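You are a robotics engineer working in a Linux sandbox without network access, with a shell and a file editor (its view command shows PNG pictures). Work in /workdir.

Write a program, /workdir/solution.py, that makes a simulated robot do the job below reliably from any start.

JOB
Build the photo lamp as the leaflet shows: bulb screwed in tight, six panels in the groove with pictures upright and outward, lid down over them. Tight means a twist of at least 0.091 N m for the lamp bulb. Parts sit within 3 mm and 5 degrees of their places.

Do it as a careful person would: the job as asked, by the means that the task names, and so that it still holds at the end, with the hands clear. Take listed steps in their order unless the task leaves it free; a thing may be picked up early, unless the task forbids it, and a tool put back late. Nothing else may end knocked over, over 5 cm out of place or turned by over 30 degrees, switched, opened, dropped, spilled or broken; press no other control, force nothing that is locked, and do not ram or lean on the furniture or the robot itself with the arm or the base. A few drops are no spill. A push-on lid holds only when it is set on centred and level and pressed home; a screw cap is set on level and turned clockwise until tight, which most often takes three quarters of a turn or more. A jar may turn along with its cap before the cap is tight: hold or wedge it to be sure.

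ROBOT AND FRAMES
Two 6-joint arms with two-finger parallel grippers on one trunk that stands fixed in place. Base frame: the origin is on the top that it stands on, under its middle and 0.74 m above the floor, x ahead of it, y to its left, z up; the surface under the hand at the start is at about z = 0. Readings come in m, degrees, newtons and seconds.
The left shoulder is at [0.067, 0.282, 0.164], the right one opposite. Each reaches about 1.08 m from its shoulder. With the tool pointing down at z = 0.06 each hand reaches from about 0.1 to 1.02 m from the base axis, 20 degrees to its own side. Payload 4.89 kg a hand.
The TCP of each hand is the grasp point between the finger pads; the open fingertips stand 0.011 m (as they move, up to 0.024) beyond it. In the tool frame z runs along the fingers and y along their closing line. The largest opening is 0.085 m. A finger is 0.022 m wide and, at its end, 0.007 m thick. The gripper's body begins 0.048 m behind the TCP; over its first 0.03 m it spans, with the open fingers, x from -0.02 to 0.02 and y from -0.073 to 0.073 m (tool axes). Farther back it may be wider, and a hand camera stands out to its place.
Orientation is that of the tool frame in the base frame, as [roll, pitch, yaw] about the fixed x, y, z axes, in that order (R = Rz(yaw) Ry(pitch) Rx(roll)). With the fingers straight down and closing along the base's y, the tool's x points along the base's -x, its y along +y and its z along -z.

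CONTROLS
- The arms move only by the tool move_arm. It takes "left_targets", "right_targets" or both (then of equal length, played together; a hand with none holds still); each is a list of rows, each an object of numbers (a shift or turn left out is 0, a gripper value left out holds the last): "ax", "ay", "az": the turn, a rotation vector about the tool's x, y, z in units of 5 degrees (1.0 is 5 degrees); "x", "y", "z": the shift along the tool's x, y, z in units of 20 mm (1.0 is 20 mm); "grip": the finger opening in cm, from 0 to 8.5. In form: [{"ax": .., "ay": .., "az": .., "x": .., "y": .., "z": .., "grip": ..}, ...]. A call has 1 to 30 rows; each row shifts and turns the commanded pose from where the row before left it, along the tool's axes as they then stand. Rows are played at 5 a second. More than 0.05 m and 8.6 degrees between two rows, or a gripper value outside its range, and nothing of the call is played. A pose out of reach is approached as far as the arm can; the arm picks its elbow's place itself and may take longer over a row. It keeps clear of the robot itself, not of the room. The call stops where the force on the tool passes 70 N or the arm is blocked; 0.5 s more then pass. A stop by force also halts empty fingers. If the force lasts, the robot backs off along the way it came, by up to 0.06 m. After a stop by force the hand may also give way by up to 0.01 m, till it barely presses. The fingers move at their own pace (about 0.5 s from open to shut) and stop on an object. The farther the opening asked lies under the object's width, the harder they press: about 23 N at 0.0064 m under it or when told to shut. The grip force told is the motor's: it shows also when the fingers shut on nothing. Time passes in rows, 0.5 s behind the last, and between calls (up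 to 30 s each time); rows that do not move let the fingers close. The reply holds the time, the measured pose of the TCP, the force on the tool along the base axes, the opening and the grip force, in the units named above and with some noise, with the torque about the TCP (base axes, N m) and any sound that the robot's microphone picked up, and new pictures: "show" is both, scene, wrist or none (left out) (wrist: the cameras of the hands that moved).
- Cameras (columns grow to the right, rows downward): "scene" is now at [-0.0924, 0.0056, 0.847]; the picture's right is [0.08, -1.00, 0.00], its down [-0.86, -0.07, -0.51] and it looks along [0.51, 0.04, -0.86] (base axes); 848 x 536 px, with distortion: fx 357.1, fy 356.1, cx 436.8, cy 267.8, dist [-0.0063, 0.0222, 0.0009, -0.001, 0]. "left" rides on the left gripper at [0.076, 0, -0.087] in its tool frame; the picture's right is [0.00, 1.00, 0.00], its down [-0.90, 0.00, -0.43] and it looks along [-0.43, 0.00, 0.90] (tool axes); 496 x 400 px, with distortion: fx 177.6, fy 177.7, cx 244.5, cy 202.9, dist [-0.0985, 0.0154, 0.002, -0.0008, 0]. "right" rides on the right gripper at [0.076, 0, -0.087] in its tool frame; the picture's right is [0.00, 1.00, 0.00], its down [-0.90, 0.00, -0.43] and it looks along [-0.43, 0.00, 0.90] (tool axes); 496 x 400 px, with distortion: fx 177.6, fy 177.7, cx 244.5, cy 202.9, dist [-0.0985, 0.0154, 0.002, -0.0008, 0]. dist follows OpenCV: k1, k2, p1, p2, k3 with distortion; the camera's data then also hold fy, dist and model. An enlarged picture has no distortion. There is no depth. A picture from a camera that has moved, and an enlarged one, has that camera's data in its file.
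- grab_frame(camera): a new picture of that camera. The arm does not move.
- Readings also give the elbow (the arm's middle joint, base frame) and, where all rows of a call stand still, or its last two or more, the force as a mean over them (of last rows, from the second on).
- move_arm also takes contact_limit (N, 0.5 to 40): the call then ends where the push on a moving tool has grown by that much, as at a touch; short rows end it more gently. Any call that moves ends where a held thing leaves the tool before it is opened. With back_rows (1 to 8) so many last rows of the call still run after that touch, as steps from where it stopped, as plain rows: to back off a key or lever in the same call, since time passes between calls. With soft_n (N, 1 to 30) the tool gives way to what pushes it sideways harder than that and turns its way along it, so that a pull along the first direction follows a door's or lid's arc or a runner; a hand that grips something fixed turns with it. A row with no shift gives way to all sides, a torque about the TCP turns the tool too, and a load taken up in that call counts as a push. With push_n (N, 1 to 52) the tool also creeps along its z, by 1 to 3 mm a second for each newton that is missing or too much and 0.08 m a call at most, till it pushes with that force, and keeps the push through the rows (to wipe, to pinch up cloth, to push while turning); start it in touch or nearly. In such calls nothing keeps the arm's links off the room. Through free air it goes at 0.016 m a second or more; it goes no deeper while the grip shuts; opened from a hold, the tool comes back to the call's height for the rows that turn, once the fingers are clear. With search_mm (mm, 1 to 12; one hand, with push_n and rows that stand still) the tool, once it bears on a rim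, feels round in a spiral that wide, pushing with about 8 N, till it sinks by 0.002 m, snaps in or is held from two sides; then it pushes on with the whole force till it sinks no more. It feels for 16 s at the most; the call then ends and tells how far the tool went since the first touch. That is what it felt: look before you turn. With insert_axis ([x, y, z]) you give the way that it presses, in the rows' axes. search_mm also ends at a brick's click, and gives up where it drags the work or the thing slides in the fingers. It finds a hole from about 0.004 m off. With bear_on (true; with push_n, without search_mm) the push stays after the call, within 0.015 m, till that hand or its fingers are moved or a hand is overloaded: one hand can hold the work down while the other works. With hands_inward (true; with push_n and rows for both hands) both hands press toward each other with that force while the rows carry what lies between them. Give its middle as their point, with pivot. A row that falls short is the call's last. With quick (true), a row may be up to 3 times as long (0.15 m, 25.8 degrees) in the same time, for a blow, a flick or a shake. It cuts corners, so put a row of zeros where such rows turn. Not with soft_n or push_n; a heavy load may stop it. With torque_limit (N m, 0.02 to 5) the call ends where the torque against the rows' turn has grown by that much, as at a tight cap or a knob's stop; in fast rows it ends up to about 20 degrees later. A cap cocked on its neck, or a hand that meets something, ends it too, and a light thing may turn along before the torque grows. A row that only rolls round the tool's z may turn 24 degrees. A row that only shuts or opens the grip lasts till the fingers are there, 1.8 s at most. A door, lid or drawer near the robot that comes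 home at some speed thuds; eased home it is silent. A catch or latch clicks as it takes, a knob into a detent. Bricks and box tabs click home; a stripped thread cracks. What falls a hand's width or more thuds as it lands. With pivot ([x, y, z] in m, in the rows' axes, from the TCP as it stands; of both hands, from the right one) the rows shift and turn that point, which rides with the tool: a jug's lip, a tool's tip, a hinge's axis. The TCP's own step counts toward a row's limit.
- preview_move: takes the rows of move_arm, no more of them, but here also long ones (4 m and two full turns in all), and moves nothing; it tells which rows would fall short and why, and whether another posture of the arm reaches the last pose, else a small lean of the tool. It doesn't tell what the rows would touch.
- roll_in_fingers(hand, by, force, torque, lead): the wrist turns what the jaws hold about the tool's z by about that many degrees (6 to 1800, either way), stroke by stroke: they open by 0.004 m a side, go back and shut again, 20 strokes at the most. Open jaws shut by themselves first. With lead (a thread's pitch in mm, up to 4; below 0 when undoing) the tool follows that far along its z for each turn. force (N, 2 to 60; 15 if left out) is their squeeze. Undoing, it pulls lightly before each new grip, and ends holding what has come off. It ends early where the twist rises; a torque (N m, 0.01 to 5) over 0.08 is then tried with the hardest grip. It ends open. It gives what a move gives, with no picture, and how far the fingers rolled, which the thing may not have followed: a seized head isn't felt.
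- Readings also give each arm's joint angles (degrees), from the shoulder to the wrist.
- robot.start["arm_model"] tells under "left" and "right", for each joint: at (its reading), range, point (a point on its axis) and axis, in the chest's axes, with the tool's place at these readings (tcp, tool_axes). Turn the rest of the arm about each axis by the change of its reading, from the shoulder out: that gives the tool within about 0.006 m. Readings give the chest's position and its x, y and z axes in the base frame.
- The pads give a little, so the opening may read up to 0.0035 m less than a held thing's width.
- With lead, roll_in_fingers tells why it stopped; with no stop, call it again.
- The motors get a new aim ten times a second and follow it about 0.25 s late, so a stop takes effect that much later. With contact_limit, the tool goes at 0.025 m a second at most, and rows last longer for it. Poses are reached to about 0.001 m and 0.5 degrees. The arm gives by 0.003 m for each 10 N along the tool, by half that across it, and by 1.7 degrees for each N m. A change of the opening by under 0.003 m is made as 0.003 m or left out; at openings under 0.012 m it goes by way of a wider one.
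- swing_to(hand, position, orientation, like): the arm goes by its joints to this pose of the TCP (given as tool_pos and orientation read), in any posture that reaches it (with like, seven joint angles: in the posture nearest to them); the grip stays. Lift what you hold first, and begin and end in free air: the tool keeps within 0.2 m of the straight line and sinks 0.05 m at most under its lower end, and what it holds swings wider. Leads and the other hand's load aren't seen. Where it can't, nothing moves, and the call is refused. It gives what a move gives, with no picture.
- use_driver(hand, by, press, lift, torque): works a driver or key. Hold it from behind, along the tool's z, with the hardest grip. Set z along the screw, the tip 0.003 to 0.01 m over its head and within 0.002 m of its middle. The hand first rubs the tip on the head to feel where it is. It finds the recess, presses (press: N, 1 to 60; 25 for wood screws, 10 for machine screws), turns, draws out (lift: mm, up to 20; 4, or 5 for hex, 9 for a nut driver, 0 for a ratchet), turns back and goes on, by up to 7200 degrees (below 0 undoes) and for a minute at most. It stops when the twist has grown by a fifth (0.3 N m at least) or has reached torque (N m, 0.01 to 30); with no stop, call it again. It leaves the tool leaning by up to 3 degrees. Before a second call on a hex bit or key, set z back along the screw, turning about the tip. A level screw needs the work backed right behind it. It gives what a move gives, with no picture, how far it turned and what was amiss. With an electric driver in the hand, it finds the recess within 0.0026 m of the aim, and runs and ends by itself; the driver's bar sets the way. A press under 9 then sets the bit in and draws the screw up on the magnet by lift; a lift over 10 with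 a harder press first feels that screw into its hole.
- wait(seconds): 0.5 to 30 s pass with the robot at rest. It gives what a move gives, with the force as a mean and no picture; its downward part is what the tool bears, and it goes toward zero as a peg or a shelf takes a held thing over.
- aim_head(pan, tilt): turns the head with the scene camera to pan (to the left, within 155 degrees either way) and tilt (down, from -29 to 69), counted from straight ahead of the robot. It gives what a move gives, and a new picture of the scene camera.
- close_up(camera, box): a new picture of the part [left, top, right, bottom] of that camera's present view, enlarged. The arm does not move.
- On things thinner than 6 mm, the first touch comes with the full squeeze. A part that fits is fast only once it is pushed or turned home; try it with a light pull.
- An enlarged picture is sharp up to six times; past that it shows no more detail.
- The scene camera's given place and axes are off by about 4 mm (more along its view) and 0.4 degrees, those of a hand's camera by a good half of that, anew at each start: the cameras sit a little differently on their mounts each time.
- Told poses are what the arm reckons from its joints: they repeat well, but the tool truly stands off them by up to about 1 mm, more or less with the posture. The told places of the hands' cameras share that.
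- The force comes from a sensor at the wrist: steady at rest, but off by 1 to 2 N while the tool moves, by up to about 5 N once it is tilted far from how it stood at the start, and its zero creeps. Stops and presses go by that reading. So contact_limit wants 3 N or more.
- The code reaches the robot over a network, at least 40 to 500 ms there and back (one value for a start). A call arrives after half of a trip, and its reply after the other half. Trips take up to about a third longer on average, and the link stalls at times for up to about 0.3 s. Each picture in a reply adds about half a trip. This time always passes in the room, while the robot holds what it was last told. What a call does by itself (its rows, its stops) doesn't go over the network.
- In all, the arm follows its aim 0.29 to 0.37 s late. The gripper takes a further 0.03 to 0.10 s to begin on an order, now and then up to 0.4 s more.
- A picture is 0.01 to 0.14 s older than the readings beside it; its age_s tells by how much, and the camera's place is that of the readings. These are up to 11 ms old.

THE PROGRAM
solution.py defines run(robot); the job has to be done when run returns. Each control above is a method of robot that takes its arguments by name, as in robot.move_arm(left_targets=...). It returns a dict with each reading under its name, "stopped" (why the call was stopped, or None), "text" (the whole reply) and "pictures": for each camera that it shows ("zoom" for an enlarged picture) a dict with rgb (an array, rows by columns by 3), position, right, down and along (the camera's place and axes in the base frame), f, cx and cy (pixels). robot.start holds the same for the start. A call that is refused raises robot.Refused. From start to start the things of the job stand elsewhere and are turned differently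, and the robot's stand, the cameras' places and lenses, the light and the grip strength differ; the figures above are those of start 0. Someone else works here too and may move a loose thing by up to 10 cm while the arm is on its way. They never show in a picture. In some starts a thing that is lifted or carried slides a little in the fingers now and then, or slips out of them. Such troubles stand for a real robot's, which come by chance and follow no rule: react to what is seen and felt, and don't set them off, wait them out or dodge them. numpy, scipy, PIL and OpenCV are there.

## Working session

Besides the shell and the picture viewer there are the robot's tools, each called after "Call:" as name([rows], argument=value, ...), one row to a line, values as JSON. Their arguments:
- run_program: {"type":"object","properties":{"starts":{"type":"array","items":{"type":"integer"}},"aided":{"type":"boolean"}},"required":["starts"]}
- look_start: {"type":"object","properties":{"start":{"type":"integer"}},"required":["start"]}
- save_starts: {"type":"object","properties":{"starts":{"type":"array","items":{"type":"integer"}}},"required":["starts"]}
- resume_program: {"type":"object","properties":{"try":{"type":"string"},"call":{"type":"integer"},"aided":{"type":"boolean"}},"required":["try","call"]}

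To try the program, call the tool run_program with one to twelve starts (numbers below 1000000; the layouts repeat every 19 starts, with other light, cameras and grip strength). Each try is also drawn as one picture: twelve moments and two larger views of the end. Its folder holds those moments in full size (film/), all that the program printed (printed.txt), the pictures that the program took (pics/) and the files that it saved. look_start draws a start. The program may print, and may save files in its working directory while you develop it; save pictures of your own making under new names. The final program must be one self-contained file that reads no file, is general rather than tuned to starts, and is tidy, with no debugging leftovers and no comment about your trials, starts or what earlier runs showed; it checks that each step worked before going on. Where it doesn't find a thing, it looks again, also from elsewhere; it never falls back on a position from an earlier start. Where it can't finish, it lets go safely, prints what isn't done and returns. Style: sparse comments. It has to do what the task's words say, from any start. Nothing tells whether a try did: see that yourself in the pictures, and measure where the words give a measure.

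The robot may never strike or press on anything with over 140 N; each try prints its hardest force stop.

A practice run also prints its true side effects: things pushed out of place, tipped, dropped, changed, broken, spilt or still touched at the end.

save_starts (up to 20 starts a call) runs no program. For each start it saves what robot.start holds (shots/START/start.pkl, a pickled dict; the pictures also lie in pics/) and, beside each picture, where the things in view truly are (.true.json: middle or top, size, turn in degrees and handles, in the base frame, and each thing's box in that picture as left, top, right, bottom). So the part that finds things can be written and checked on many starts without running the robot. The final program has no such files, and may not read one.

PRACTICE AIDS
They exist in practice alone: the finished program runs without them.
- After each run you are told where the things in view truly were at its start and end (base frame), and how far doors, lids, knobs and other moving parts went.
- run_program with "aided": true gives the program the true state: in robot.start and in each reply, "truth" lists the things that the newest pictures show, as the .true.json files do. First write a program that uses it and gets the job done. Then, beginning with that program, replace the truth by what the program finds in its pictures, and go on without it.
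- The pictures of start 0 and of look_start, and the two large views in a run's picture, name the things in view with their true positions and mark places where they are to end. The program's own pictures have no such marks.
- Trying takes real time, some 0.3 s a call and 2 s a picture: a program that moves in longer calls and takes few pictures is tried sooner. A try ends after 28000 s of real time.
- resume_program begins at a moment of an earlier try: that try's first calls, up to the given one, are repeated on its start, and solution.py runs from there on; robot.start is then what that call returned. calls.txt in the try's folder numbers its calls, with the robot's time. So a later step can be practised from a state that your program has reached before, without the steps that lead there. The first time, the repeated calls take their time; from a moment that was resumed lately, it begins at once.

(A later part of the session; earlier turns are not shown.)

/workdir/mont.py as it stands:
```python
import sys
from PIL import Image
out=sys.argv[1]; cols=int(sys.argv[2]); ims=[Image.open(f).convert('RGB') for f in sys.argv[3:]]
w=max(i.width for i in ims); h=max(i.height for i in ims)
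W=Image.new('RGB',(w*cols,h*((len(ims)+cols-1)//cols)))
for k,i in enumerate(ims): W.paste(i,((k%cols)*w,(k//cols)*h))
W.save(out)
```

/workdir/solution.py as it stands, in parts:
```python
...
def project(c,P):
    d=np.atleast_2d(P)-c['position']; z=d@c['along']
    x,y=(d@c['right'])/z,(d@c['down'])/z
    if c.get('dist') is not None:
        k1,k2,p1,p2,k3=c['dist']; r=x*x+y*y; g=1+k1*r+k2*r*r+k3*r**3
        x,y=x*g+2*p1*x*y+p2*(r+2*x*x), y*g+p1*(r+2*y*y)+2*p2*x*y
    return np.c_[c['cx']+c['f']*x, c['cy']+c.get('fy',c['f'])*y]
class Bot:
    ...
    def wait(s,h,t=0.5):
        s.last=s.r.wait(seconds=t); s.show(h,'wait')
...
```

View /workdir/m1.png

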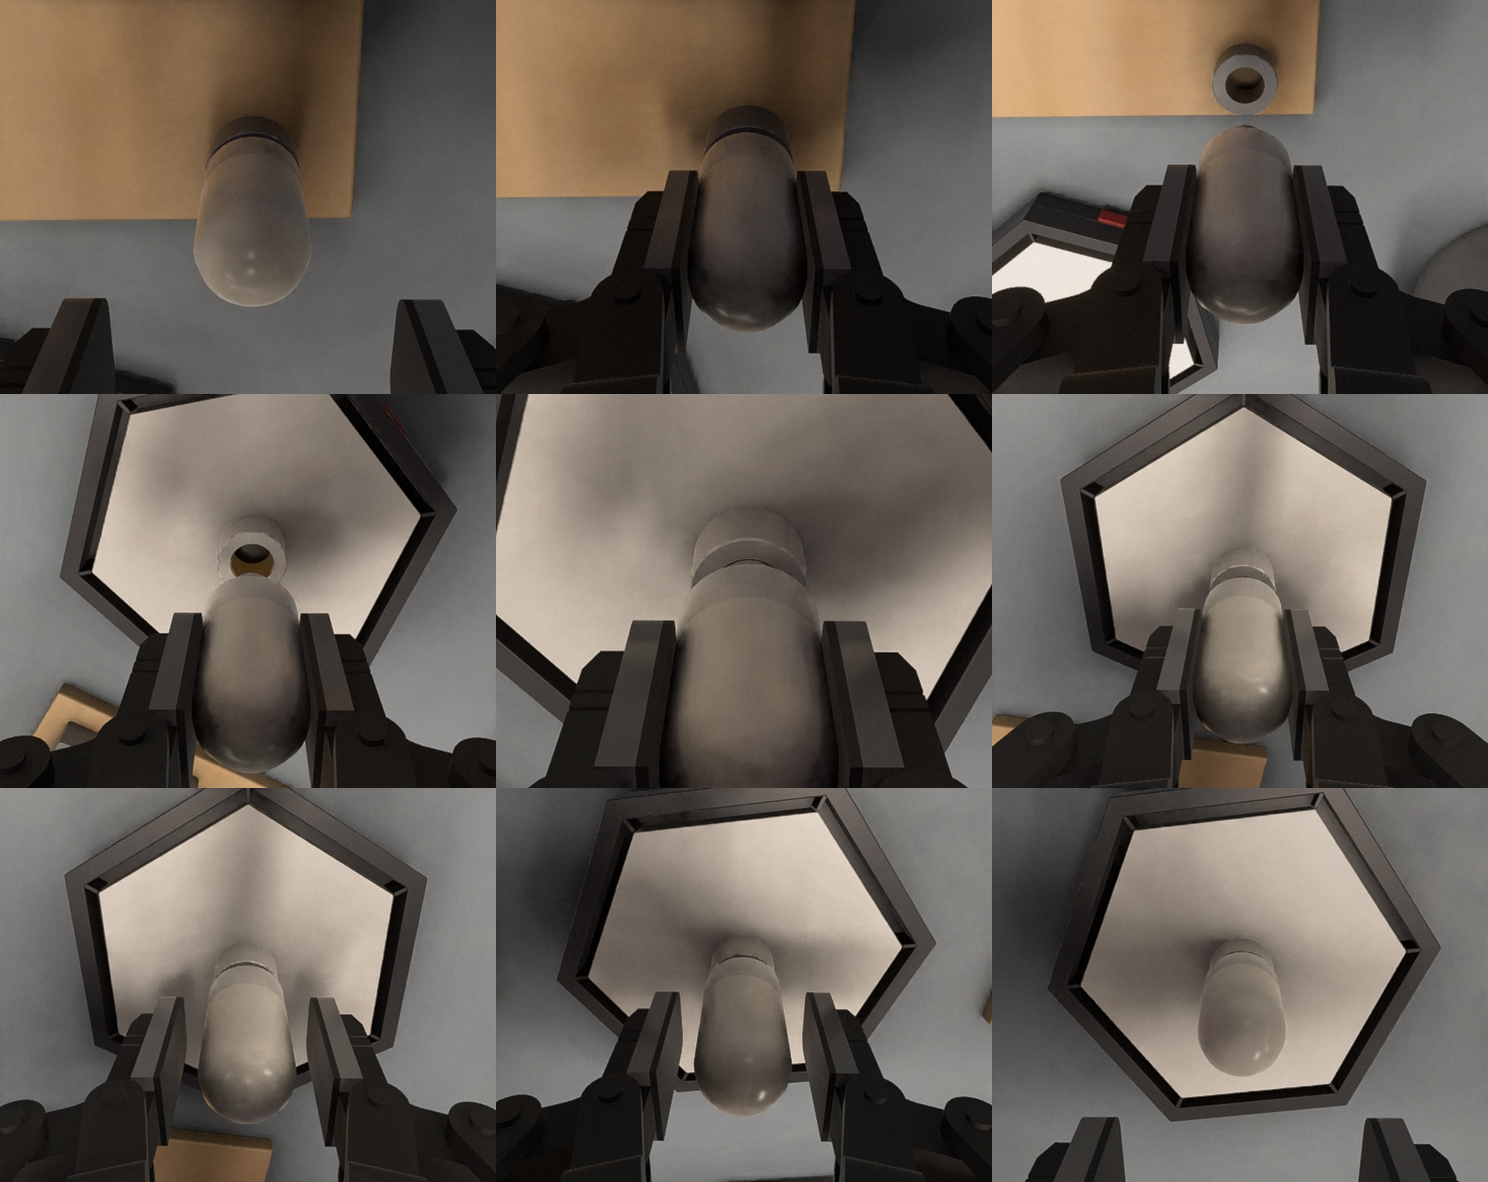

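```bash
cd /workdir
mkdir -p src; cat > src/10_core.py <<'EOF'
"""Builds the photo lamp: bulb, six panels, lid."""
import cv2
import numpy as np
from scipy.ndimage import gaussian_filter1d, map_coordinates
from scipy.optimize import least_squares
from scipy.spatial.transform import Rotation

# Sizes of the parts, in metres. Hexagons are given by their apothem.
PLATE, PLATE_Z, RIM = 0.0535, 0.024, 0.065
GROOVE, GROOVE_Z = 0.056, 0.012
SOCKET_Z = 0.040
PANEL = np.array([0.0590, 0.004, 0.090])

X, Y, Z = np.eye(3)


class Trouble(Exception):
    """A step did not work."""


# ---------------------------------------------------------------- geometry

def unit(v):
    return v / np.linalg.norm(v, axis=-1, keepdims=True)


def turn(vector):
    return Rotation.from_rotvec(vector, degrees=True).as_matrix()


def turn_of(R):
    return Rotation.from_matrix(R).as_rotvec(degrees=True)


def pose(p=(0, 0, 0), R=np.eye(3)):
    T = np.eye(4)
    T[:3, :3], T[:3, 3] = R, p
    return T


def flat(x, y, yaw, z=0.0):
    return pose([x, y, z], turn(yaw * Z))


def nudge(T, step):
    """T shifted (m) and turned (degrees) in its own axes."""
    return T @ pose(step[:3], turn(step[3:6]))


def shifted(T, d):
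    return pose(d) @ T


def apply(T, P):
    return np.asarray(P) @ T[:3, :3].T + T[:3, 3]


def inv(T):
    return np.linalg.inv(T)


def heading(v):
    return np.degrees(np.arctan2(v[1], v[0]))


def angle(a, b):
    return np.degrees(np.arccos(np.clip(unit(a) @ unit(b), -1, 1)))


def wrap(a, period=360.0):
    return (a + period / 2) % period - period / 2


def gap(A, B):
    """Distance and angle between two poses."""
    return np.linalg.norm(A[:3, 3] - B[:3, 3]), np.linalg.norm(turn_of(A[:3, :3].T @ B[:3, :3]))


def downward(p, yaw):
    """Tool pose with the fingers down; the camera is on the side opposite to the heading yaw."""
    return pose(p, turn(yaw * Z) @ np.diag([-1.0, 1.0, -1.0]))


def corners(low, high):
    return np.array([[x, y, z] for x in (low[0], high[0]) for y in (low[1], high[1]) for z in (low[2], high[2])])


def segment(a, b, count, margin=0.08):
    """Points and tangents along a straight edge."""
    a, b = np.asarray(a, float), np.asarray(b, float)
    s = np.linspace(margin, 1 - margin, count)[:, None]
    return np.c_[a + s * (b - a), np.tile(unit(b - a), (count, 1))]


def hexagon(apothem, z):
    a = np.radians(60 * np.arange(6))
    return np.c_[np.cos(a), np.sin(a), 0 * a] * apothem / np.cos(np.pi / 6) + z * Z


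def outline(points, count):
    return np.vstack([segment(a, b, count) for a, b in zip(points, np.roll(points, -1, 0))])


def circle(radius, z, count):
    a = np.linspace(0, 2 * np.pi, count, endpoint=False)
    return np.c_[radius * np.cos(a), radius * np.sin(a), z + 0 * a, -np.sin(a), np.cos(a), 0 * a]


def placed(T, edges):
    return np.c_[apply(T, edges[:, :3]), edges[:, 3:6] @ T[:3, :3].T]


# ---------------------------------------------------------------- pictures

class View:
    """A picture with its camera. Hulls in `hidden` cover whatever lies behind them."""

    def __init__(self, picture, mount=np.zeros(6), tool=None):
        self.rgb = np.asarray(picture["rgb"], np.float32)
        self.size = np.array(self.rgb.shape[1::-1])
        axes = np.c_[picture["right"], picture["down"], picture["along"]]
        self.told = pose(picture["position"], Rotation.from_matrix(axes).as_matrix())
        self.focal = np.array([picture["f"], picture.get("fy", picture["f"])])
        self.centre = np.array([picture["cx"], picture["cy"]])
        self.dist = picture.get("dist")
        self.tool = tool
        self.hidden = []
        self.remount(mount)

    def remount(self, mount):
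        self.T = nudge(self.told, mount)
        self.eye = self.T[:3, 3]

    def pixels(self, P):
        c = (np.asarray(P) - self.eye) @ self.T[:3, :3]
        xy = c[..., :2] / np.maximum(c[..., 2:], 1e-3)
        if self.dist is not None:
            k1, k2, p1, p2, k3 = self.dist
            xy = np.clip(xy, -3, 3)
            x, y = xy[..., 0], xy[..., 1]
            r = x * x + y * y
            g = 1 + r * (k1 + r * (k2 + r * k3))
            xy = np.stack([x * g + 2 * p1 * x * y + p2 * (r + 2 * x * x),
                           y * g + 2 * p2 * x * y + p1 * (r + 2 * y * y)], -1)
        return xy * self.focal + self.centre

    def cover(self, hulls):
        mask = np.zeros(self.rgb.shape[:2], np.uint8)
        for hull in hulls:
            uv = np.clip(self.pixels(hull), -8000, 8000).round().astype(np.int32)
            cv2.fillConvexPoly(mask, cv2.convexHull(uv), 1)
        return mask

    def free(self):
        mask = cv2.dilate(self.cover(self.hidden), np.ones((5, 5), np.uint8)) == 0
        mask[:3], mask[-3:], mask[:, :3], mask[:, -3:] = False, False, False, False
        return mask

    def sees(self, P):
        uv = np.clip(self.pixels(P).round(), 0, self.size - 1).astype(int)
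        return self.free()[uv[..., 1], uv[..., 0]]

    def sample(self, uv, image=None):
        image = self.rgb if image is None else image
        at = [uv[..., 1], uv[..., 0]]
        return np.stack([map_coordinates(image[..., k], at, order=1, mode="nearest")
                         for k in range(image.shape[2])], -1)

    def colours(self, P):
        return self.sample(self.pixels(P))

    def plan(self, middle, half, step):
        """The level plane through `middle` seen from above: colours, visibility and places."""
        a, b = (np.arange(-h, h + step / 2, step) for h in np.broadcast_to(half, 2))
        P = np.stack(np.broadcast_arrays(a[None, :], b[:, None], 0.0), -1) + middle
        uv = self.pixels(P).astype(np.float32)
        scale = step * self.focal[0] / np.linalg.norm(middle - self.eye)
        image = cv2.GaussianBlur(self.rgb, (0, 0), max(0.4 * scale, 0.5))
        return cv2.remap(image, uv[..., 0], uv[..., 1], cv2.INTER_LINEAR, borderMode=cv2.BORDER_REPLICATE), self.sees(P), P

    def edges(self, edges, signs, reach):
        """Finds the strongest edge across each model edge point, within `reach` pixels.

        Sign 1 wants the side left of the tangent brighter, -1 darker, 0 takes any change of colour."""
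        uv = self.pixels(edges[:, :3])
        along = unit(self.pixels(edges[:, :3] + 1e-4 * edges[:, 3:6]) - uv + 1e-9)
        across = np.c_[along[:, 1], -along[:, 0]]
        s = np.arange(-reach - 2, reach + 2.01, 0.5)
        line = uv[:, None] + s[None, :, None] * across[:, None]
        profile = sum(self.sample(line + k * along[:, None]) for k in (-1.5, 0, 1.5)) / 3
        slope = 2 * gaussian_filter1d(profile, 1.8, axis=1, order=1, mode="nearest")
        signs = np.broadcast_to(signs, len(edges))[:, None]
        strength = np.where(signs == 0, np.sqrt((slope ** 2).mean(2)), signs * slope.mean(2))
        k = (strength[:, 4:-4] * (1 - 0.4 * (s[4:-4] / reach) ** 2)).argmax(1) + 4
        rows = np.arange(len(k))
        a, b, c = strength[rows, k - 1], strength[rows, k], strength[rows, k + 1]
        offset = s[k] + 0.5 * np.clip(0.5 * (a - c) / np.minimum(a - 2 * b + c, -1e-6), -1, 1)
        seen = self.sees(edges[:, :3])
        found = seen & (b > 0.8 + 0.015 * profile[rows, k].mean(1))
        return uv + offset[:, None] * across, across, found, seen


class Fit:
    """Least squares of a wire model on the edges of some views.

    model(x, view) gives edge points with tangents, and their signs; `slack` is how far x may stray from zero."""

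    def __init__(self, views, model, slack, reaches=(8, 4, 2)):
        slack = np.asarray(slack, float)
        scaled = np.zeros(len(slack))
        for reach in reaches:
            hits = [view.edges(*model(scaled * slack, view), reach) for view in views]

            def misses(s):
                return [((view.pixels(model(s * slack, view)[0][:, :3]) - uv) * across).sum(1)[found]
                        for view, (uv, across, found, _) in zip(views, hits)]

            def residuals(s):
                r = np.concatenate(misses(s)) / (0.2 * reach)
                return np.r_[np.sign(r) * np.sqrt(np.log1p(r * r)), s]

            scaled = least_squares(residuals, scaled, max_nfev=15, ftol=1e-4).x
        self.x = scaled * slack
        self.seen = [hit[3] for hit in hits]
        self.good = [hit[2].copy() for hit in hits]
        for good, miss in zip(self.good, misses(scaled)):
            good[good] = np.abs(miss) < 1.0
        self.count = sum(good.sum() for good in self.good)
        self.share = self.count / max(sum(seen.sum() for seen in self.seen), 1)


EOF
cat > src/20_arm.py <<'EOF'
# ---------------------------------------------------------------- arms

CAMERA = pose([0.076, 0, -0.087], np.c_[Y, unit(np.array([-0.902, 0, -0.431])), unit(np.array([-0.431, 0, 0.902]))])


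def finger_hulls(width):
    """Convex pieces of the gripper, in tool axes."""
    tip = 0.0245 - 0.0135 * (width / 0.085) ** 2
    half = width / 2
    pieces = [corners([-0.02, -0.073, -0.078], [0.02, 0.073, -0.048])]
    for side in (1, -1):
        pad = corners([-0.012, half, tip - 0.04], [0.012, half + 0.009, tip + 0.001])
        link = np.vstack([corners([-0.016, half + 0.005, tip - 0.04], [0.016, half + 0.022, tip - 0.018]),
                          corners([-0.02, 0.012, -0.07], [0.02, 0.05 + 0.6 * half, -0.05])])
        pieces += [pad * [1, side, 1], link * [1, side, 1]]
    return pieces


def route(A, B, spin=0.0, step=0.04, swing=8.0):
    """Poses on the straight way from A to B, with `spin` more degrees about the tool's z."""
    normal = np.cross(A[:3, 2], B[:3, 2])
    lean = angle(A[:3, 2], B[:3, 2]) * unit(normal + 1e-12)
    roll = heading((turn(lean) @ A[:3, :3]).T @ B[:3, 0]) + spin
    shift = B[:3, 3] - A[:3, 3]
    count = int(np.ceil(max(np.linalg.norm(shift) / step, np.hypot(np.linalg.norm(lean), roll) / swing, 1) - 1e-9))
    return [pose(A[:3, 3] + s * shift, turn(s * lean) @ A[:3, :3] @ turn(s * roll * Z))
            for s in np.arange(1, count + 1) / count]


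def rows_of(start, poses):
    rows = []
    for A, B in zip([start] + poses, poses):
        D = inv(A) @ B
        values = np.r_[D[:3, 3] / 0.02, turn_of(D[:3, :3]) / 5]
        rows.append(dict(zip(("x", "y", "z", "ax", "ay", "az"), map(float, values))))
    return rows


class Arm:
    def __init__(self, robot, name, readings):
        self.robot, self.name, self.readings = robot, name, readings
        self.side = 1 if name == "left" else -1
        chest = np.array(readings["chest position"])
        self.root = chest + robot.start["arm_model"][name]["point"][0]
        self.lens = {k: v for k, v in robot.start["pictures"][name].items()}
        self.mount = np.zeros(6)
        self.aim = self.tool

    def read(self, what):
        return self.readings[f"{self.name}_{what}"]

    @property
    def tool(self):
        return pose(self.read("tool_pos"), Rotation.from_euler("xyz", self.read("orientation"), degrees=True).as_matrix())

    @property
    def width(self):
        return self.read("grip_width")

    def solve(self, T):
        """Joint angles (base, shoulder, elbow, pitch, bend, roll) and link points for a tool pose, or None."""
        mirror = np.array([1, -self.side, 1])
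        z, x = T[:3, 2] * mirror, T[:3, 0] * mirror
        wrist = (T[:3, 3] - self.root) * mirror - 0.242 * z
        radius = np.hypot(*wrist[:2])
        if radius < 0.14:
            return None
        base = heading(wrist) - np.degrees(np.arcsin(0.134 / radius))
        ahead, inward = turn(base * Z).T[:2]
        link = unit(np.cross(z, inward))
        hub = wrist - 0.1 * link - 0.127 * inward
        length = np.hypot(hub @ ahead, hub[2])
        if not 0.13 < length < 0.81:
            return None
        elbow = np.degrees(np.arccos((length ** 2 - 0.425 ** 2 - 0.392 ** 2) / (2 * 0.425 * 0.392)))
        lift = np.arctan2(hub @ ahead, hub[2]) - np.arccos((length ** 2 + 0.425 ** 2 - 0.392 ** 2) / (2 * 0.425 * length))
        pitch = np.degrees(lift) + elbow + 90 - np.degrees(np.arctan2(link @ ahead, link[2]))
        roll = np.degrees(np.arctan2(np.cross(-link, x) @ z, -link @ x))
        joints = np.array([base, np.degrees(lift), elbow, wrap(pitch - 100) + 100, angle(z, inward), roll])
        knee = 0.425 * (np.sin(lift) * ahead + np.cos(lift) * Z)
        points = np.array([0.138 * inward, knee + 0.138 * inward, knee, hub, wrist - 0.1 * link, wrist])
        return joints, points * mirror + self.root

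    def can_follow(self, poses, start=None):
        last = self.solve(self.aim if start is None else start)
        for T in poses:
            here = self.solve(T)
            if here is None or last is None:
                return False
            joints = here[0]
            if np.any(joints < [-165, -92, 8, -60, 15, -172]) or np.any(joints > [165, 108, 162, 268, 165, 172]):
                return False
            if np.abs(joints - last[0]).max() > 60:
                return False
            last = here
        return True

    def way(self, A, B, **pace):
        """The way from A to B that keeps the joints in range, or None."""
        for spin in (0, 360, -360):
            poses = route(A, B, spin, **pace)
            if self.can_follow(poses, A):
                return poses
        return None

    def send(self, rows, **options):
        reply = self.robot.move_arm(**{self.name + "_targets": rows}, **options)
        self.readings.update(reply)
        return reply["stopped"]

    def follow(self, poses, grip=None, **options):
        """Plays the poses; returns why the arm stopped, or None."""
        for k in range(0, len(poses), 30):
            part = poses[k:k + 30]
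            rows = rows_of(self.aim, part)
            if grip is not None and k == 0:
                rows[0]["grip"] = 100 * grip
            stopped = self.send(rows, **options)
            self.aim = self.tool if stopped else part[-1]
            if stopped:
                return stopped
        return None

    def move(self, *goals, grip=None, step=0.04, swing=8.0, rest=0):
        poses = []
        for A, B in zip((self.aim,) + goals, goals):
            part = self.way(A, B, step=step, swing=swing)
            if part is None:
                raise Trouble(f"the {self.name} arm has no way to {B[:3, 3].round(3)}")
            poses += part
        stopped = self.follow(poses + poses[-1:] * rest, grip)
        if stopped:
            raise Trouble(stopped)

    def grip(self, width):
        self.send([{"grip": 100 * width}])

    def look(self, points=None):
        """A picture of the hand's camera: whole, or enlarged so that it holds these points."""
        if points is None:
            picture = self.robot.grab_frame(camera=self.name)["pictures"][self.name]
        else:
            lens = View(self.lens)
            lens.told = self.tool @ CAMERA
            lens.remount(self.mount)
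            uv = lens.pixels(points)
            low, high = np.clip([uv.min(0) - 4, uv.max(0) + 4], 0, lens.size)
            half = np.maximum((high - low) / 2, [42, 34])
            middle = np.clip((low + high) / 2, half, lens.size - half)
            box = [int(v) for v in np.r_[middle - half, middle + half]]
            picture = self.robot.close_up(camera=self.name, box=box)["pictures"]["zoom"]
        view = View(picture, self.mount, self.tool)
        view.hidden = [apply(view.tool, hull) for hull in finger_hulls(self.width)]
        return view


EOF
cat > src/90_dev.py <<'EOF'
import pickle, builtins
LOG=[]
def print(*a):
    with open('out.txt','a') as f: builtins.print(*a,file=f)
np.set_printoptions(precision=4,suppress=True,linewidth=200)
def show(arm,tag=''):
    L=arm.readings;h=arm.name
    extra=[l for l in L['text'].split('\n') if not l.startswith(('left_','right_','time','chest','head pan','stops so','truth','left joints allow','right joints allow','stopped'))]
    print(' ',tag,h,'t',L['time'],L[h+'_tool_pos'],'err',np.round((arm.tool-arm.aim)[:3,3]*1000,1),np.round(turn_of(arm.tool[:3,:3]@arm.aim[:3,:3].T),2),'F',L[h+'_wrist_force'],'T',L[h+'_ft_torque'],'w',L[h+'_grip_width'],L[h+'_gripper_force'],(L['stopped'] or '')[:110],extra or '')
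_follow,_look,_grip=Arm.follow,Arm.look,Arm.grip
def follow(self,*a,**k):
    r=_follow(self,*a,**k);show(self,'go');return r
def grip(self,*a,**k):
    r=_grip(self,*a,**k);show(self,'grip');return r
def look(self,*a,**k):
    v=_look(self,*a,**k)
    d=dict(v.__dict__);d['rgb']=v.rgb.astype(np.uint8);d['hand']=self.name;d['mount']=self.mount.copy();d['width']=self.width
    print('  look',len(LOG),self.name);LOG.append(1)
    with open('views.pkl','ab') as f: pickle.dump(d,f)
    return v
Arm.follow,Arm.look,Arm.grip=follow,look,grip
EOF
cat > exp.py <<'EOF'
def base_fit(views,B,mount=None):
    E=outline(hexagon(PLATE,PLATE_Z),16)
    def model(x,v):
        if mount is not None: v.remount(mount+np.r_[x[3:9]])
        return placed(nudge(B,[x[0],x[1],0,0,0,x[2]]),E),1
    f=Fit(views,model,[.01,.01,5]+([.003]*3+[.3]*3 if mount is not None else []),(14,6,3,2))
    print('base',f.x,f.count,f.share)
    return nudge(B,[f.x[0],f.x[1],0,0,0,f.x[2]]),f
def run(robot):
    rd=dict(robot.start); rd['chest position']=[0,0,.164]
    robot.start.setdefault('pictures',{})
    robot.start['pictures']={h:robot.grab_frame(camera=h)['pictures'][h] for h in ('left','right')}
    robot.start['arm_model']={'left':{'point':[[.06,.42,0]]},'right':{'point':[[.06,-.42,0]]}}
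    rd.update(robot.wait(seconds=.5))
    L,R=Arm(robot,'left',rd),Arm(robot,'right',rd)
    for a in (L,R): print(a.solve(a.tool)[0],a.read('joint angles'))
    R.move(downward([.3,-.25,.25],0))
    B=flat(.225,.008,-22)
    L.move(downward([.27,.1,.25],0))
    views=[]
    for yaw,d,z in [(0,.06,.16),(-90,.03,.13),(-180,.06,.16),(90,.03,.13)]:
        L.move(downward(B[:3,3]+turn(yaw*Z)@[d,0,z],yaw),rest=1)
        v=L.look(apply(B,hexagon(.07,PLATE_Z)));v.hidden.append(apply(B,corners([-.014,-.014,.024],[.014,.014,.094])));views.append(v)
    B,f=base_fit(views,B,L.mount.copy());L.mount=f.x[3:9]
    P=np.array([.2465,.1745,0]);yaw=88
    pc=lambda T:apply(T,corners([-.035,-.02,0],[.035,.02,.1]))
    L.move(downward(P+[0,0,.2],yaw),grip=.025,rest=1); L.look(); L.look(apply(flat(.193,.226,-2),corners([-.08,-.1,0],[.08,.1,.1])))
    L.move(downward(P+[0,0,.14],yaw),rest=1); L.look(pc(flat(P[0],P[1],yaw)))
    L.move(downward(P+[0,0,.094],yaw),step=.015,rest=1); L.look(pc(flat(P[0],P[1],yaw)))
    L.grip(0); L.look(pc(flat(P[0],P[1],yaw)))
    L.move(downward(P+[0,0,.115],yaw),step=.007,rest=1)
    L.move(downward(P+[0,0,.2],yaw),rest=1); L.look(); L.look(apply(L.tool,corners([-.04,-.02,-.01],[.04,.02,.09])))
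    phi=-22+30+120
    S=B[:3,3]+turn(phi*Z)@[GROOVE,0,0]
    L.move(downward(S+[0,0,.2],phi-90),downward(S+[0,0,.115],phi-90),rest=1)
    L.look(apply(L.tool,corners([-.04,-.02,-.01],[.04,.02,.09])))
    L.look(apply(B,hexagon(.07,PLATE_Z)))
    for d in ([.3,0,0],[.3,0,0],[.3,0,0],[-.3,0,0],[-.3,0,0],[-.3,0,0],[0,.3,0],[0,.3,0],[0,-.3,0],[0,-.3,0]):
        L.move(shifted(L.aim,np.array(d)/1000),rest=1)
    goal=downward(S+[0,0,.115],phi-90)
    for i in range(2):
        L.move(goal@inv(L.tool)@L.aim,rest=1);print((L.tool-goal)[:3,3]*1000)
    L.follow(route(L.aim,shifted(L.aim,-.025*Z),step=.002),contact_limit=3)
    L.look(apply(L.tool,corners([-.04,-.02,-.01],[.04,.02,.09])))
    L.grip(.012)
    L.move(shifted(L.aim,.05*Z),step=.015); L.look(apply(B,corners([-.07,-.07,0],[.07,.07,.1])))
EOF
cat src/10_core.py src/20_arm.py src/90_dev.py exp.py > solution.py
```

```text
(no output)
```

Call:
resume_program(try="004_start0", call=33, aided=true)

```text
start 0: the program ran to its end; ended at 159 s after 47 calls; force stops 0; side effects: none; picture: runs/005_start0/film.png
truly, at the start (base frame, m): photo lamp base middle [0.227, 0.008, 0.02], turned -19.0 degrees; photo panel middle [0.142, 0.278, 0.054], turned -92.0 degrees; photo panel middle [0.194, 0.276, 0.054], turned -92.0 degrees; photo panel middle [0.252, 0.274, 0.054], turned -92.0 degrees; photo panel middle [0.138, 0.178, 0.054], turned -92.0 degrees; photo panel middle [0.19, 0.176, 0.054], turned -92.0 degrees; photo panel middle [0.248, 0.174, 0.054], turned -92.0 degrees; photo lamp lid middle [0.153, -0.249, 0.026], turned -4.0 degrees; lamp bulb middle [0.142, -0.13, 0.043], turned -89.0 degrees; photo lamp leaflet middle [0.489, -0.004, 0.133], turned -83.0 degrees;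 panel board middle [0.193, 0.226, 0.012], turned -92.0 degrees; lid board middle [0.188, -0.224, 0.012], turned -89.0 degrees
truly, at the end (base frame, m): photo lamp base middle [0.225, 0.008, 0.02], turned -22.0 degrees; photo panel middle [0.142, 0.278, 0.054], turned -92.0 degrees; photo panel middle [0.194, 0.276, 0.054], turned -92.0 degrees; photo panel middle [0.138, 0.178, 0.054], turned -92.0 degrees; photo panel middle [0.19, 0.176, 0.054], turned -92.0 degrees; photo panel middle [0.192, 0.051, 0.057], turned -142.0 degrees; photo lamp lid middle [0.153, -0.249, 0.026], turned -4.0 degrees; lamp bulb middle [0.225, 0.008, 0.06], turned -55.0 degrees; panel board middle [0.193, 0.226, 0.012], turned -92.0 degrees; lid board middle [0.188, -0.224, 0.012], turned -89.0 degrees; photo lamp leaflet middle [0.489, -0.004, 0.133], turned -83.0 degrees
```

```bash
cd /workdir; d=$(ls -d runs/* | tail -1); echo $d; cat $d/out.txt | cut -c1-300; ls $d/pics; python3 mont.py m1.png 4 $(ls $d/pics/*.png | tail -12)
```

```text
runs/005_start0
[ -2.8043 -45.4356 127.2621  82.0214  89.8903  -2.8043] [-2.8, -45.5, 0.0, 127.3, 82.0, 89.9, -2.8]
[ 51.9093  -1.0916 119.4395 118.6938  90.1019  50.1085] [51.9, -1.1, 0.0, 119.4, 118.7, 90.1, 50.2]
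  go right t 108.5 [0.3007, -0.2494, 0.2501] err [0.7 0.6 0.1] [-0.   0.1  0.4] F [0.0, -0.2, 0.1] T [0.01, 0.02, 0.0] w 0.0497 0.0  
  go left t 110.2 [0.2693, 0.0996, 0.2493] err [-0.7 -0.4 -0.7] [0.2 0.  0. ] F [0.1, 1.0, 0.2] T [-0.15, 0.03, -0.03] w 0.0853 0.1  
  go left t 111.9 [0.2847, 0.0075, 0.1598] err [-0.3 -0.5 -0.2] [-0.  0.  0.] F [0.8, -0.4, 0.5] T [0.06, 0.13, -0.02] w 0.0853 0.0  
  look 0 left
  go left t 115.3 [0.2246, -0.0217, 0.1296] err [-0.4  0.3 -0.4] [ 0.2  0.2 -0.2] F [0.5, 0.4, 1.3] T [-0.04, 0.08, -0.01] w 0.0853 0.1  
  look 1 left
  go left t 118.8 [0.1642, 0.008, 0.1595] err [-0.8  0.  -0.5] [-0.2 -0.1  0.1] F [1.7, 0.5, 0.2] T [-0.05, 0.25, -0.02] w 0.0853 0.0  
  look 2 left
  go left t 127.4 [0.2245, 0.038, 0.1289] err [-0.5  0.  -1.1] [-0.1 -0.2 -0.2] F [0.2, -0.2, 0.9] T [0.02, 0.03, -0.02] w 0.0853 0.0  
  look 3 left
base [ 0.0006 -0.0009  0.1201  0.0001  0.0022  0.0015  0.1296  0.0861 -0.0654] 384 1.0
  go left t 129.3 [0.2459, 0.1745, 0.1989] err [-0.6  0.  -1.1] [-0.1 -0.1  0.1] F [0.1, 0.1, 0.1] T [-0.01, 0.01, -0.01] w 0.0252 0.1  
  look 4 left
  look 5 left
  go left t 130.9 [0.2465, 0.1743, 0.1394] err [ 0.  -0.2 -0.6] [-0.  -0.1  0.1] F [0.6, 0.2, 1.0] T [-0.03, 0.1, -0.02] w 0.0252 0.1  
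  look 6 left
  go left t 132.8 [0.2461, 0.1745, 0.0932] err [-0.4  0.  -0.8] [-0.  -0.1  0.1] F [0.3, -0.4, 0.8] T [0.05, 0.05, 0.0] w 0.0252 0.2  
  look 7 left
  grip left t 134.1 [0.2461, 0.1745, 0.0933] err [-0.4  0.  -0.7] [-0.1 -0.1  0.1] F [0.2, -0.5, 0.9] T [0.05, 0.06, 0.0] w 0.0039 19.0  
  look 8 left
  go left t 135.8 [0.246, 0.1744, 0.1137] err [-0.5 -0.1 -1.3] [-0.  -0.1  0.1] F [0.6, 0.1, -0.1] T [-0.01, 0.09, -0.02] w 0.0039 18.7  
  go left t 137.2 [0.246, 0.1748, 0.1991] err [-0.5  0.3 -0.9] [-0.  -0.1  0.1] F [0.5, 0.0, 0.1] T [0.0, 0.08, -0.03] w 0.0039 19.5  
  look 9 left
  look 10 left
  go left t 140.5 [0.1907, 0.0513, 0.1144] err [-0.   0.2 -0.6] [ 0.12 -0.16 -0.2 ] F [0.7, 0.2, 0.8] T [-0.04, 0.09, -0.02] w 0.0039 19.6  
  look 11 left
  look 12 left
  go left t 141.9 [0.1907, 0.0513, 0.1144] err [-0.3  0.2 -0.6] [ 0.12 -0.16 -0.2 ] F [1.1, 0.2, 0.8] T [-0.03, 0.16, -0.01] w 0.0039 19.4  
  go left t 143.1 [0.1914, 0.0513, 0.1144] err [ 0.1  0.2 -0.6] [ 0.12 -0.16 -0.2 ] F [1.0, -0.5, 0.5] T [0.07, 0.14, -0.02] w 0.0039 19.3  
  go left t 144.2 [0.1914, 0.0513, 0.1144] err [-0.2  0.2 -0.6] [ 0.12 -0.16 -0.2 ] F [0.9, -0.7, 0.5] T [0.09, 0.14, -0.02] w 0.0039 19.3  
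  go left t 145.3 [0.1914, 0.0513, 0.1144] err [ 0.1  0.2 -0.6] [ 0.12 -0.16 -0.2 ] F [0.9, -0.4, 0.4] T [0.06, 0.13, -0.01] w 0.0039 18.9  
  go left t 146.4 [0.1905, 0.0512, 0.1143] err [-0.5  0.1 -0.7] [ 0.12 -0.16 -0.2 ] F [1.4, -0.2, 0.2] T [0.02, 0.22, -0.01] w 0.0039 18.6  
  go left t 147.5 [0.1906, 0.0512, 0.1143] err [-0.1  0.1 -0.7] [ 0.12 -0.16 -0.2 ] F [1.1, -0.1, 0.4] T [0.01, 0.16, 0.0] w 0.0039 18.7  
  go left t 148.6 [0.1906, 0.0512, 0.1143] err [-0.1 -0.2 -0.7] [ 0.12 -0.16 -0.2 ] F [1.1, 0.0, 0.2] T [-0.01, 0.17, -0.02] w 0.0039 19.5  
  go left t 149.7 [0.1906, 0.0512, 0.1143] err [-0.1 -0.5 -0.7] [ 0.12 -0.16 -0.2 ] F [1.1, -0.1, 0.4] T [0.01, 0.18, -0.01] w 0.0039 19.5  
  go left t 150.8 [0.1906, 0.0512, 0.1143] err [-0.1 -0.2 -0.7] [ 0.12 -0.16 -0.2 ] F [1.3, -0.2, 0.2] T [0.04, 0.2, -0.01] w 0.0039 19.9  
  go left t 151.9 [0.1906, 0.0512, 0.1143] err [-0.1  0.1 -0.7] [ 0.12 -0.16 -0.2 ] F [1.2, 0.1, 0.2] T [-0.01, 0.19, -0.01] w 0.0039 19.5  
  go left t 153.0 [0.1909, 0.051, 0.115] err [ 0.   0.  -0.7] [0.23 0.19 0.2 ] F [1.6, -0.2, 0.0] T [0.02, 0.23, -0.02] w 0.0039 19.4  
[ 0.1573 -0.0907  0.    ]
  go left t 154.1 [0.1908, 0.0511, 0.1149] err [ 0.1  0.  -0.8] [-0.14  0.02  0.  ] F [0.9, -0.3, 0.2] T [0.05, 0.15, -0.02] w 0.0039 19.4  
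[ 0.0573  0.0093 -0.1   ]
  go left t 155.9 [0.1909, 0.051, 0.1073] err [0. 0. 0.] [0. 0. 0.] F [0.2, 0.5, 1.0] T [0.03, 0.11, 0.01] w 0.0039 19.2 stopped in row 6 (left hand): the force on the tool changed by as much as was asked; the commanded pose now li 
  look 13 left
  grip left t 157.2 [0.191, 0.0509, 0.1074] err [ 0.1 -0.1  0.1] [0. 0. 0.] F [0.7, 0.0, 1.2] T [-0.01, 0.12, -0.01] w 0.012 0.0  
  go left t 158.7 [0.1904, 0.0514, 0.1577] err [-0.5  0.4  0.4] [0. 0. 0.] F [0.2, 0.2, 0.3] T [-0.03, 0.04, -0.03] w 0.012 0.1  
  look 14 left
042_left.json
042_left.png
043_right.json
043_right.png
049_zoom.json
049_zoom.png
051_zoom.json
051_zoom.png
054_zoom.json
054_zoom.png
058_zoom.json
058_zoom.png
060_left.json
060_left.png
061_zoom.json
061_zoom.png
063_zoom.json
063_zoom.png
066_zoom.json
066_zoom.png
068_zoom.json
068_zoom.png
071_left.json
071_left.png
072_zoom.json
072_zoom.png
075_zoom.json
075_zoom.png
076_zoom.json
076_zoom.png
091_zoom.json
091_zoom.png
095_zoom.json
095_zoom.png
```

View /workdir/m1.png

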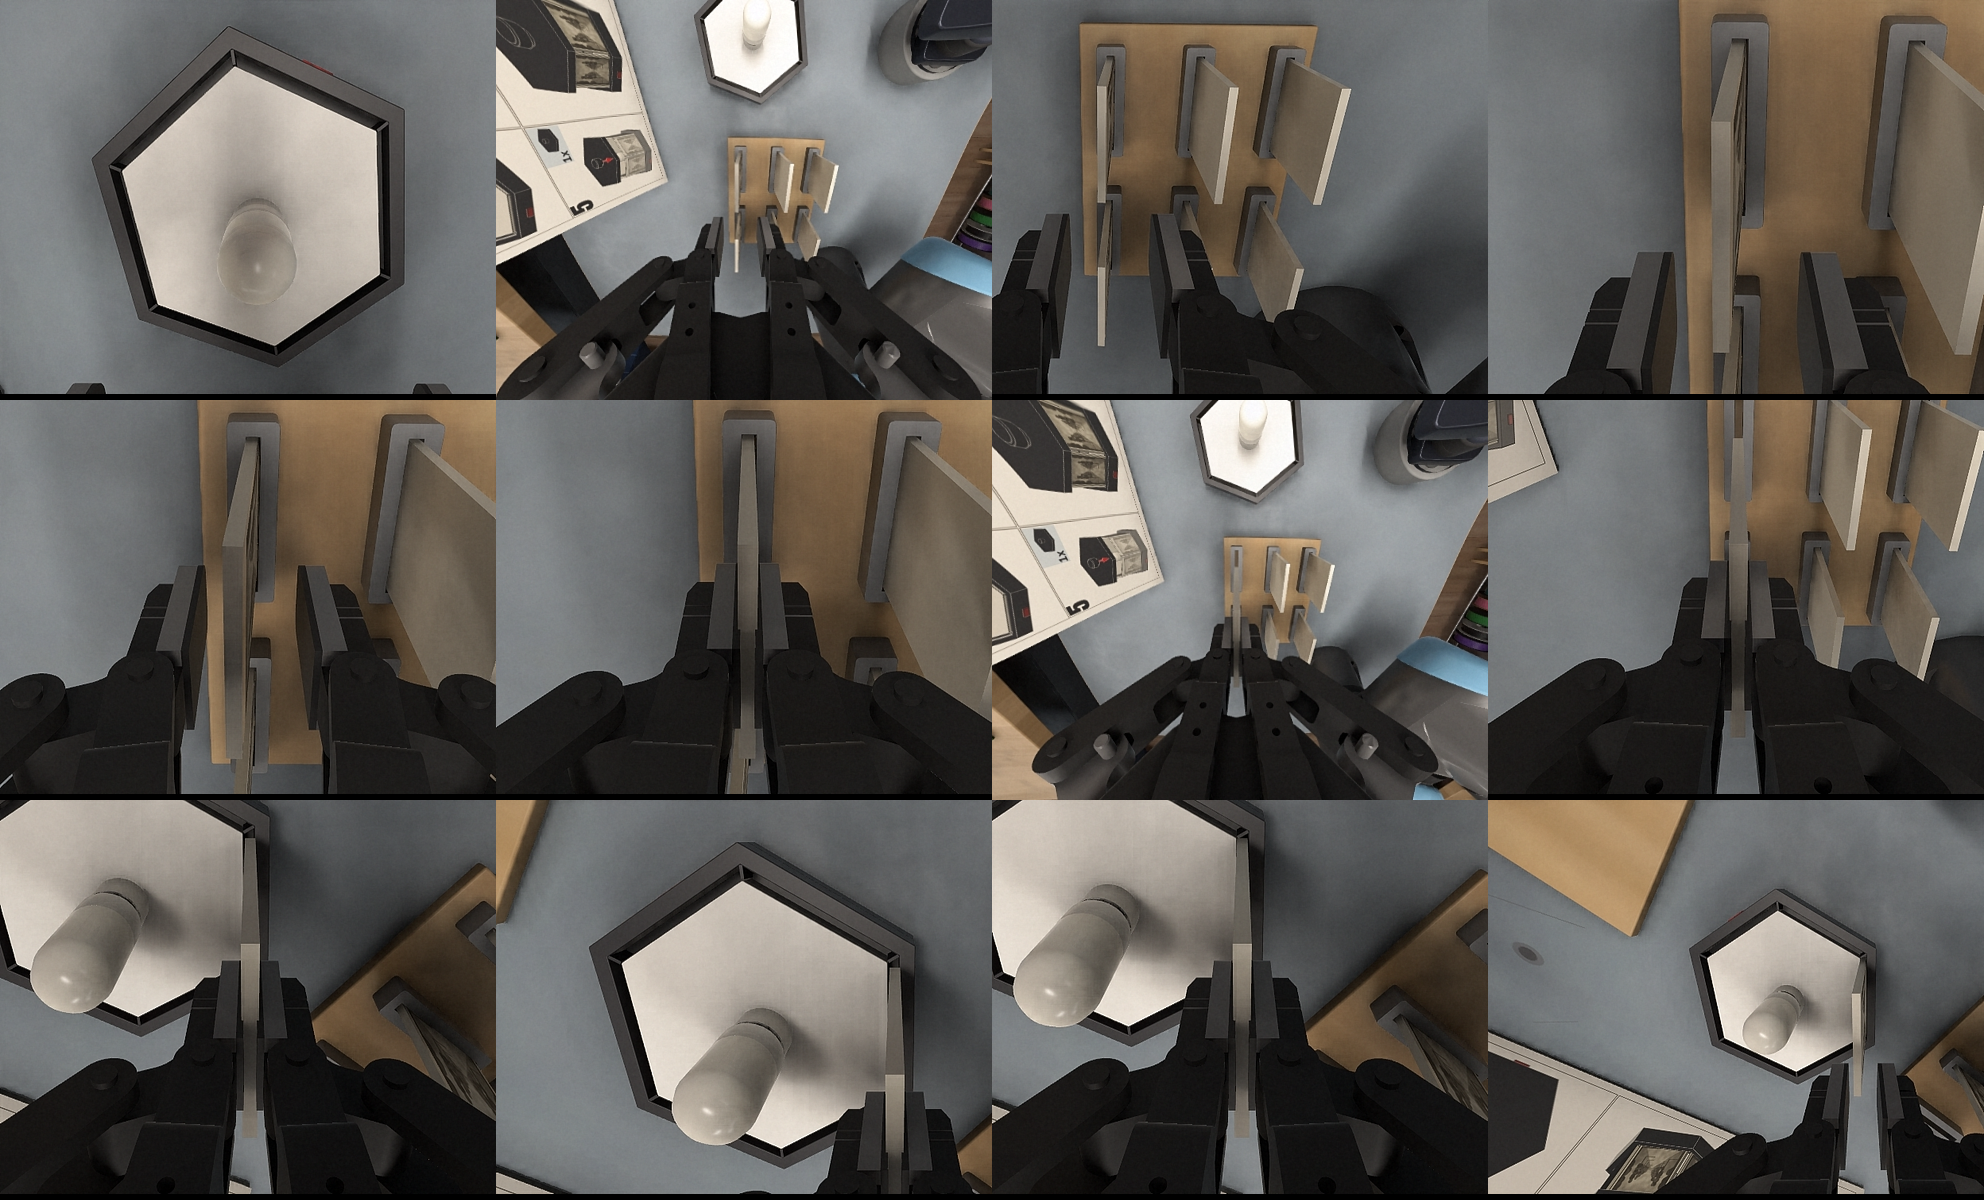

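```bash
cd /workdir
cat > dev.py <<'EOF'
import pickle,glob,sys
for f in sorted(glob.glob('/workdir/src/[1-8]*.py')): exec(compile(open(f).read(),f,'exec'))
np.set_printoptions(precision=4,suppress=True,linewidth=200)
def load(run):
    d=glob.glob(f'/workdir/runs/{int(run):03d}_*')[0] if str(run).isdigit() else run
    out=[]
    with open(d+'/views.pkl','rb') as f:
        while True:
            try: s=pickle.load(f)
            except EOFError: break
            v=View.__new__(View);v.__dict__.update(s);v.rgb=v.rgb.astype(np.float32);out.append(v)
    return out
def draw(v,pts=(),scale=2,hid=False,gain=1):
    im=cv2.resize(np.clip(v.rgb*gain,0,255).astype(np.uint8),None,fx=scale,fy=scale,interpolation=cv2.INTER_CUBIC)
    if hid:
        m=cv2.resize(v.cover(v.hidden),None,fx=scale,fy=scale,interpolation=cv2.INTER_NEAREST)>0
        im[m]=im[m]*0.7+np.array([0,0,70])
    for P,col in pts:
        if len(P):
          for u in (v.pixels(np.asarray(P)[:,:3])+.5)*scale-.5: cv2.circle(im,(int(np.clip(u[0],-9e3,9e3)*16),int(np.clip(u[1],-9e3,9e3)*16)),20,col,-1,cv2.LINE_AA,4)
    return im
def fitpts(f,E,i=0):
    return [(E[f.good[i]],(0,255,0)),(E[f.seen[i]&~f.good[i]],(255,0,0))]
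def sheet(ims,cols,out='/workdir/m1.png'):
    w=max(i.shape[1] for i in ims);h=max(i.shape[0] for i in ims)
    W=np.zeros((h*((len(ims)+cols-1)//cols),w*cols,3),np.uint8)
    for k,i in enumerate(ims): W[(k//cols)*h:(k//cols)*h+i.shape[0],(k%cols)*w:(k%cols)*w+i.shape[1]]=i
    cv2.imwrite(out,W[...,::-1])
EOF
cat > t1.py <<'EOF'
from dev import *
V=load(5)
def panel_edges(T,eye,size=PANEL):
    a,b,h=size[0]/2,size[1]/2,size[2]
    E=[segment([a,s*b,0],[a,s*b,h],20) for s in (1,-1)]+[segment([a,s*b,h],[-a,s*b,h],16,.04) for s in (1,-1)]
    E+=[segment([x,-b,z],[x,b,z],5,.3) for x,z in ((a,0),(a,h),(-a,h))]
    return placed(T,np.vstack(E))
ims=[]
for i in (8,10,11,13):
    v=V[i];hid=v.hidden;v.hidden=[]
    H=pose([0,0,.0843],np.diag([1,-1,-1.]))
    def model(x,v): return panel_edges(v.tool@nudge(H,x),v.eye),0
    f=Fit([v],model,[.003,.001,.003,1,2,1],(6,3,2));print(i,f.x*[1e3,1e3,1e3,1,1,1],f.share)
    T=v.tool@nudge(H,f.x);pts=fitpts(f,model(f.x,v)[0])
    if i>10:
        B=flat(.2256,.0071,-21.88)
        v.hidden=hid+[apply(B,corners([-.014,-.014,.024],[.014,.014,.094])),apply(T,corners([-.03,-.002,0],[.03,.002,.09]))]
        E=outline(hexagon(PLATE,PLATE_Z),24)
        def bm(x,v): return placed(nudge(B,[x[0],x[1],0,0,0,x[2]]),E),1
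        g=Fit([v],bm,[.001,.001,.5],(4,2));print(' base',g.x*[1e3,1e3,1],g.share,g.count);pts+=fitpts(g,bm(g.x,v)[0])
        S=nudge(B,[g.x[0],g.x[1],0,0,0,g.x[2]])@flat(0,0,150)@flat(GROOVE,0,90)
        D=inv(S)@T;print(' panel in slot',D[:3,3]*1e3,turn_of(D[:3,:3]))
        ims.append(draw(v,pts,2,True,1.5))
sheet(ims,2)
EOF
python3 t1.py
```

```text
8 [-1.8216  0.023  -1.1766 -0.0932  0.9288 -0.1288] 0.7701149425287356
10 [ 1.0488  0.1128  0.1284  0.0938 -0.2229 -0.0343] 0.7126436781609196
11 [ 1.4642 -0.186   0.0333 -0.0066 -0.237  -0.0621] 0.7011494252873564
 base [-0.1769 -0.4829 -0.0573] 1.0 23
 panel in slot [ 0.8903 -0.5971 30.1287] [-0.0068 -0.037  -0.3247]
13 [ 0.9754 -0.3561 -0.0746 -0.108  -0.1627 -0.0702] 0.7586206896551724
 base [-0.0247 -0.3046 -0.0128] 1.0 19
 panel in slot [ 1.0591  0.1403 22.9268] [ 0.2916 -0.263  -0.2778]
```

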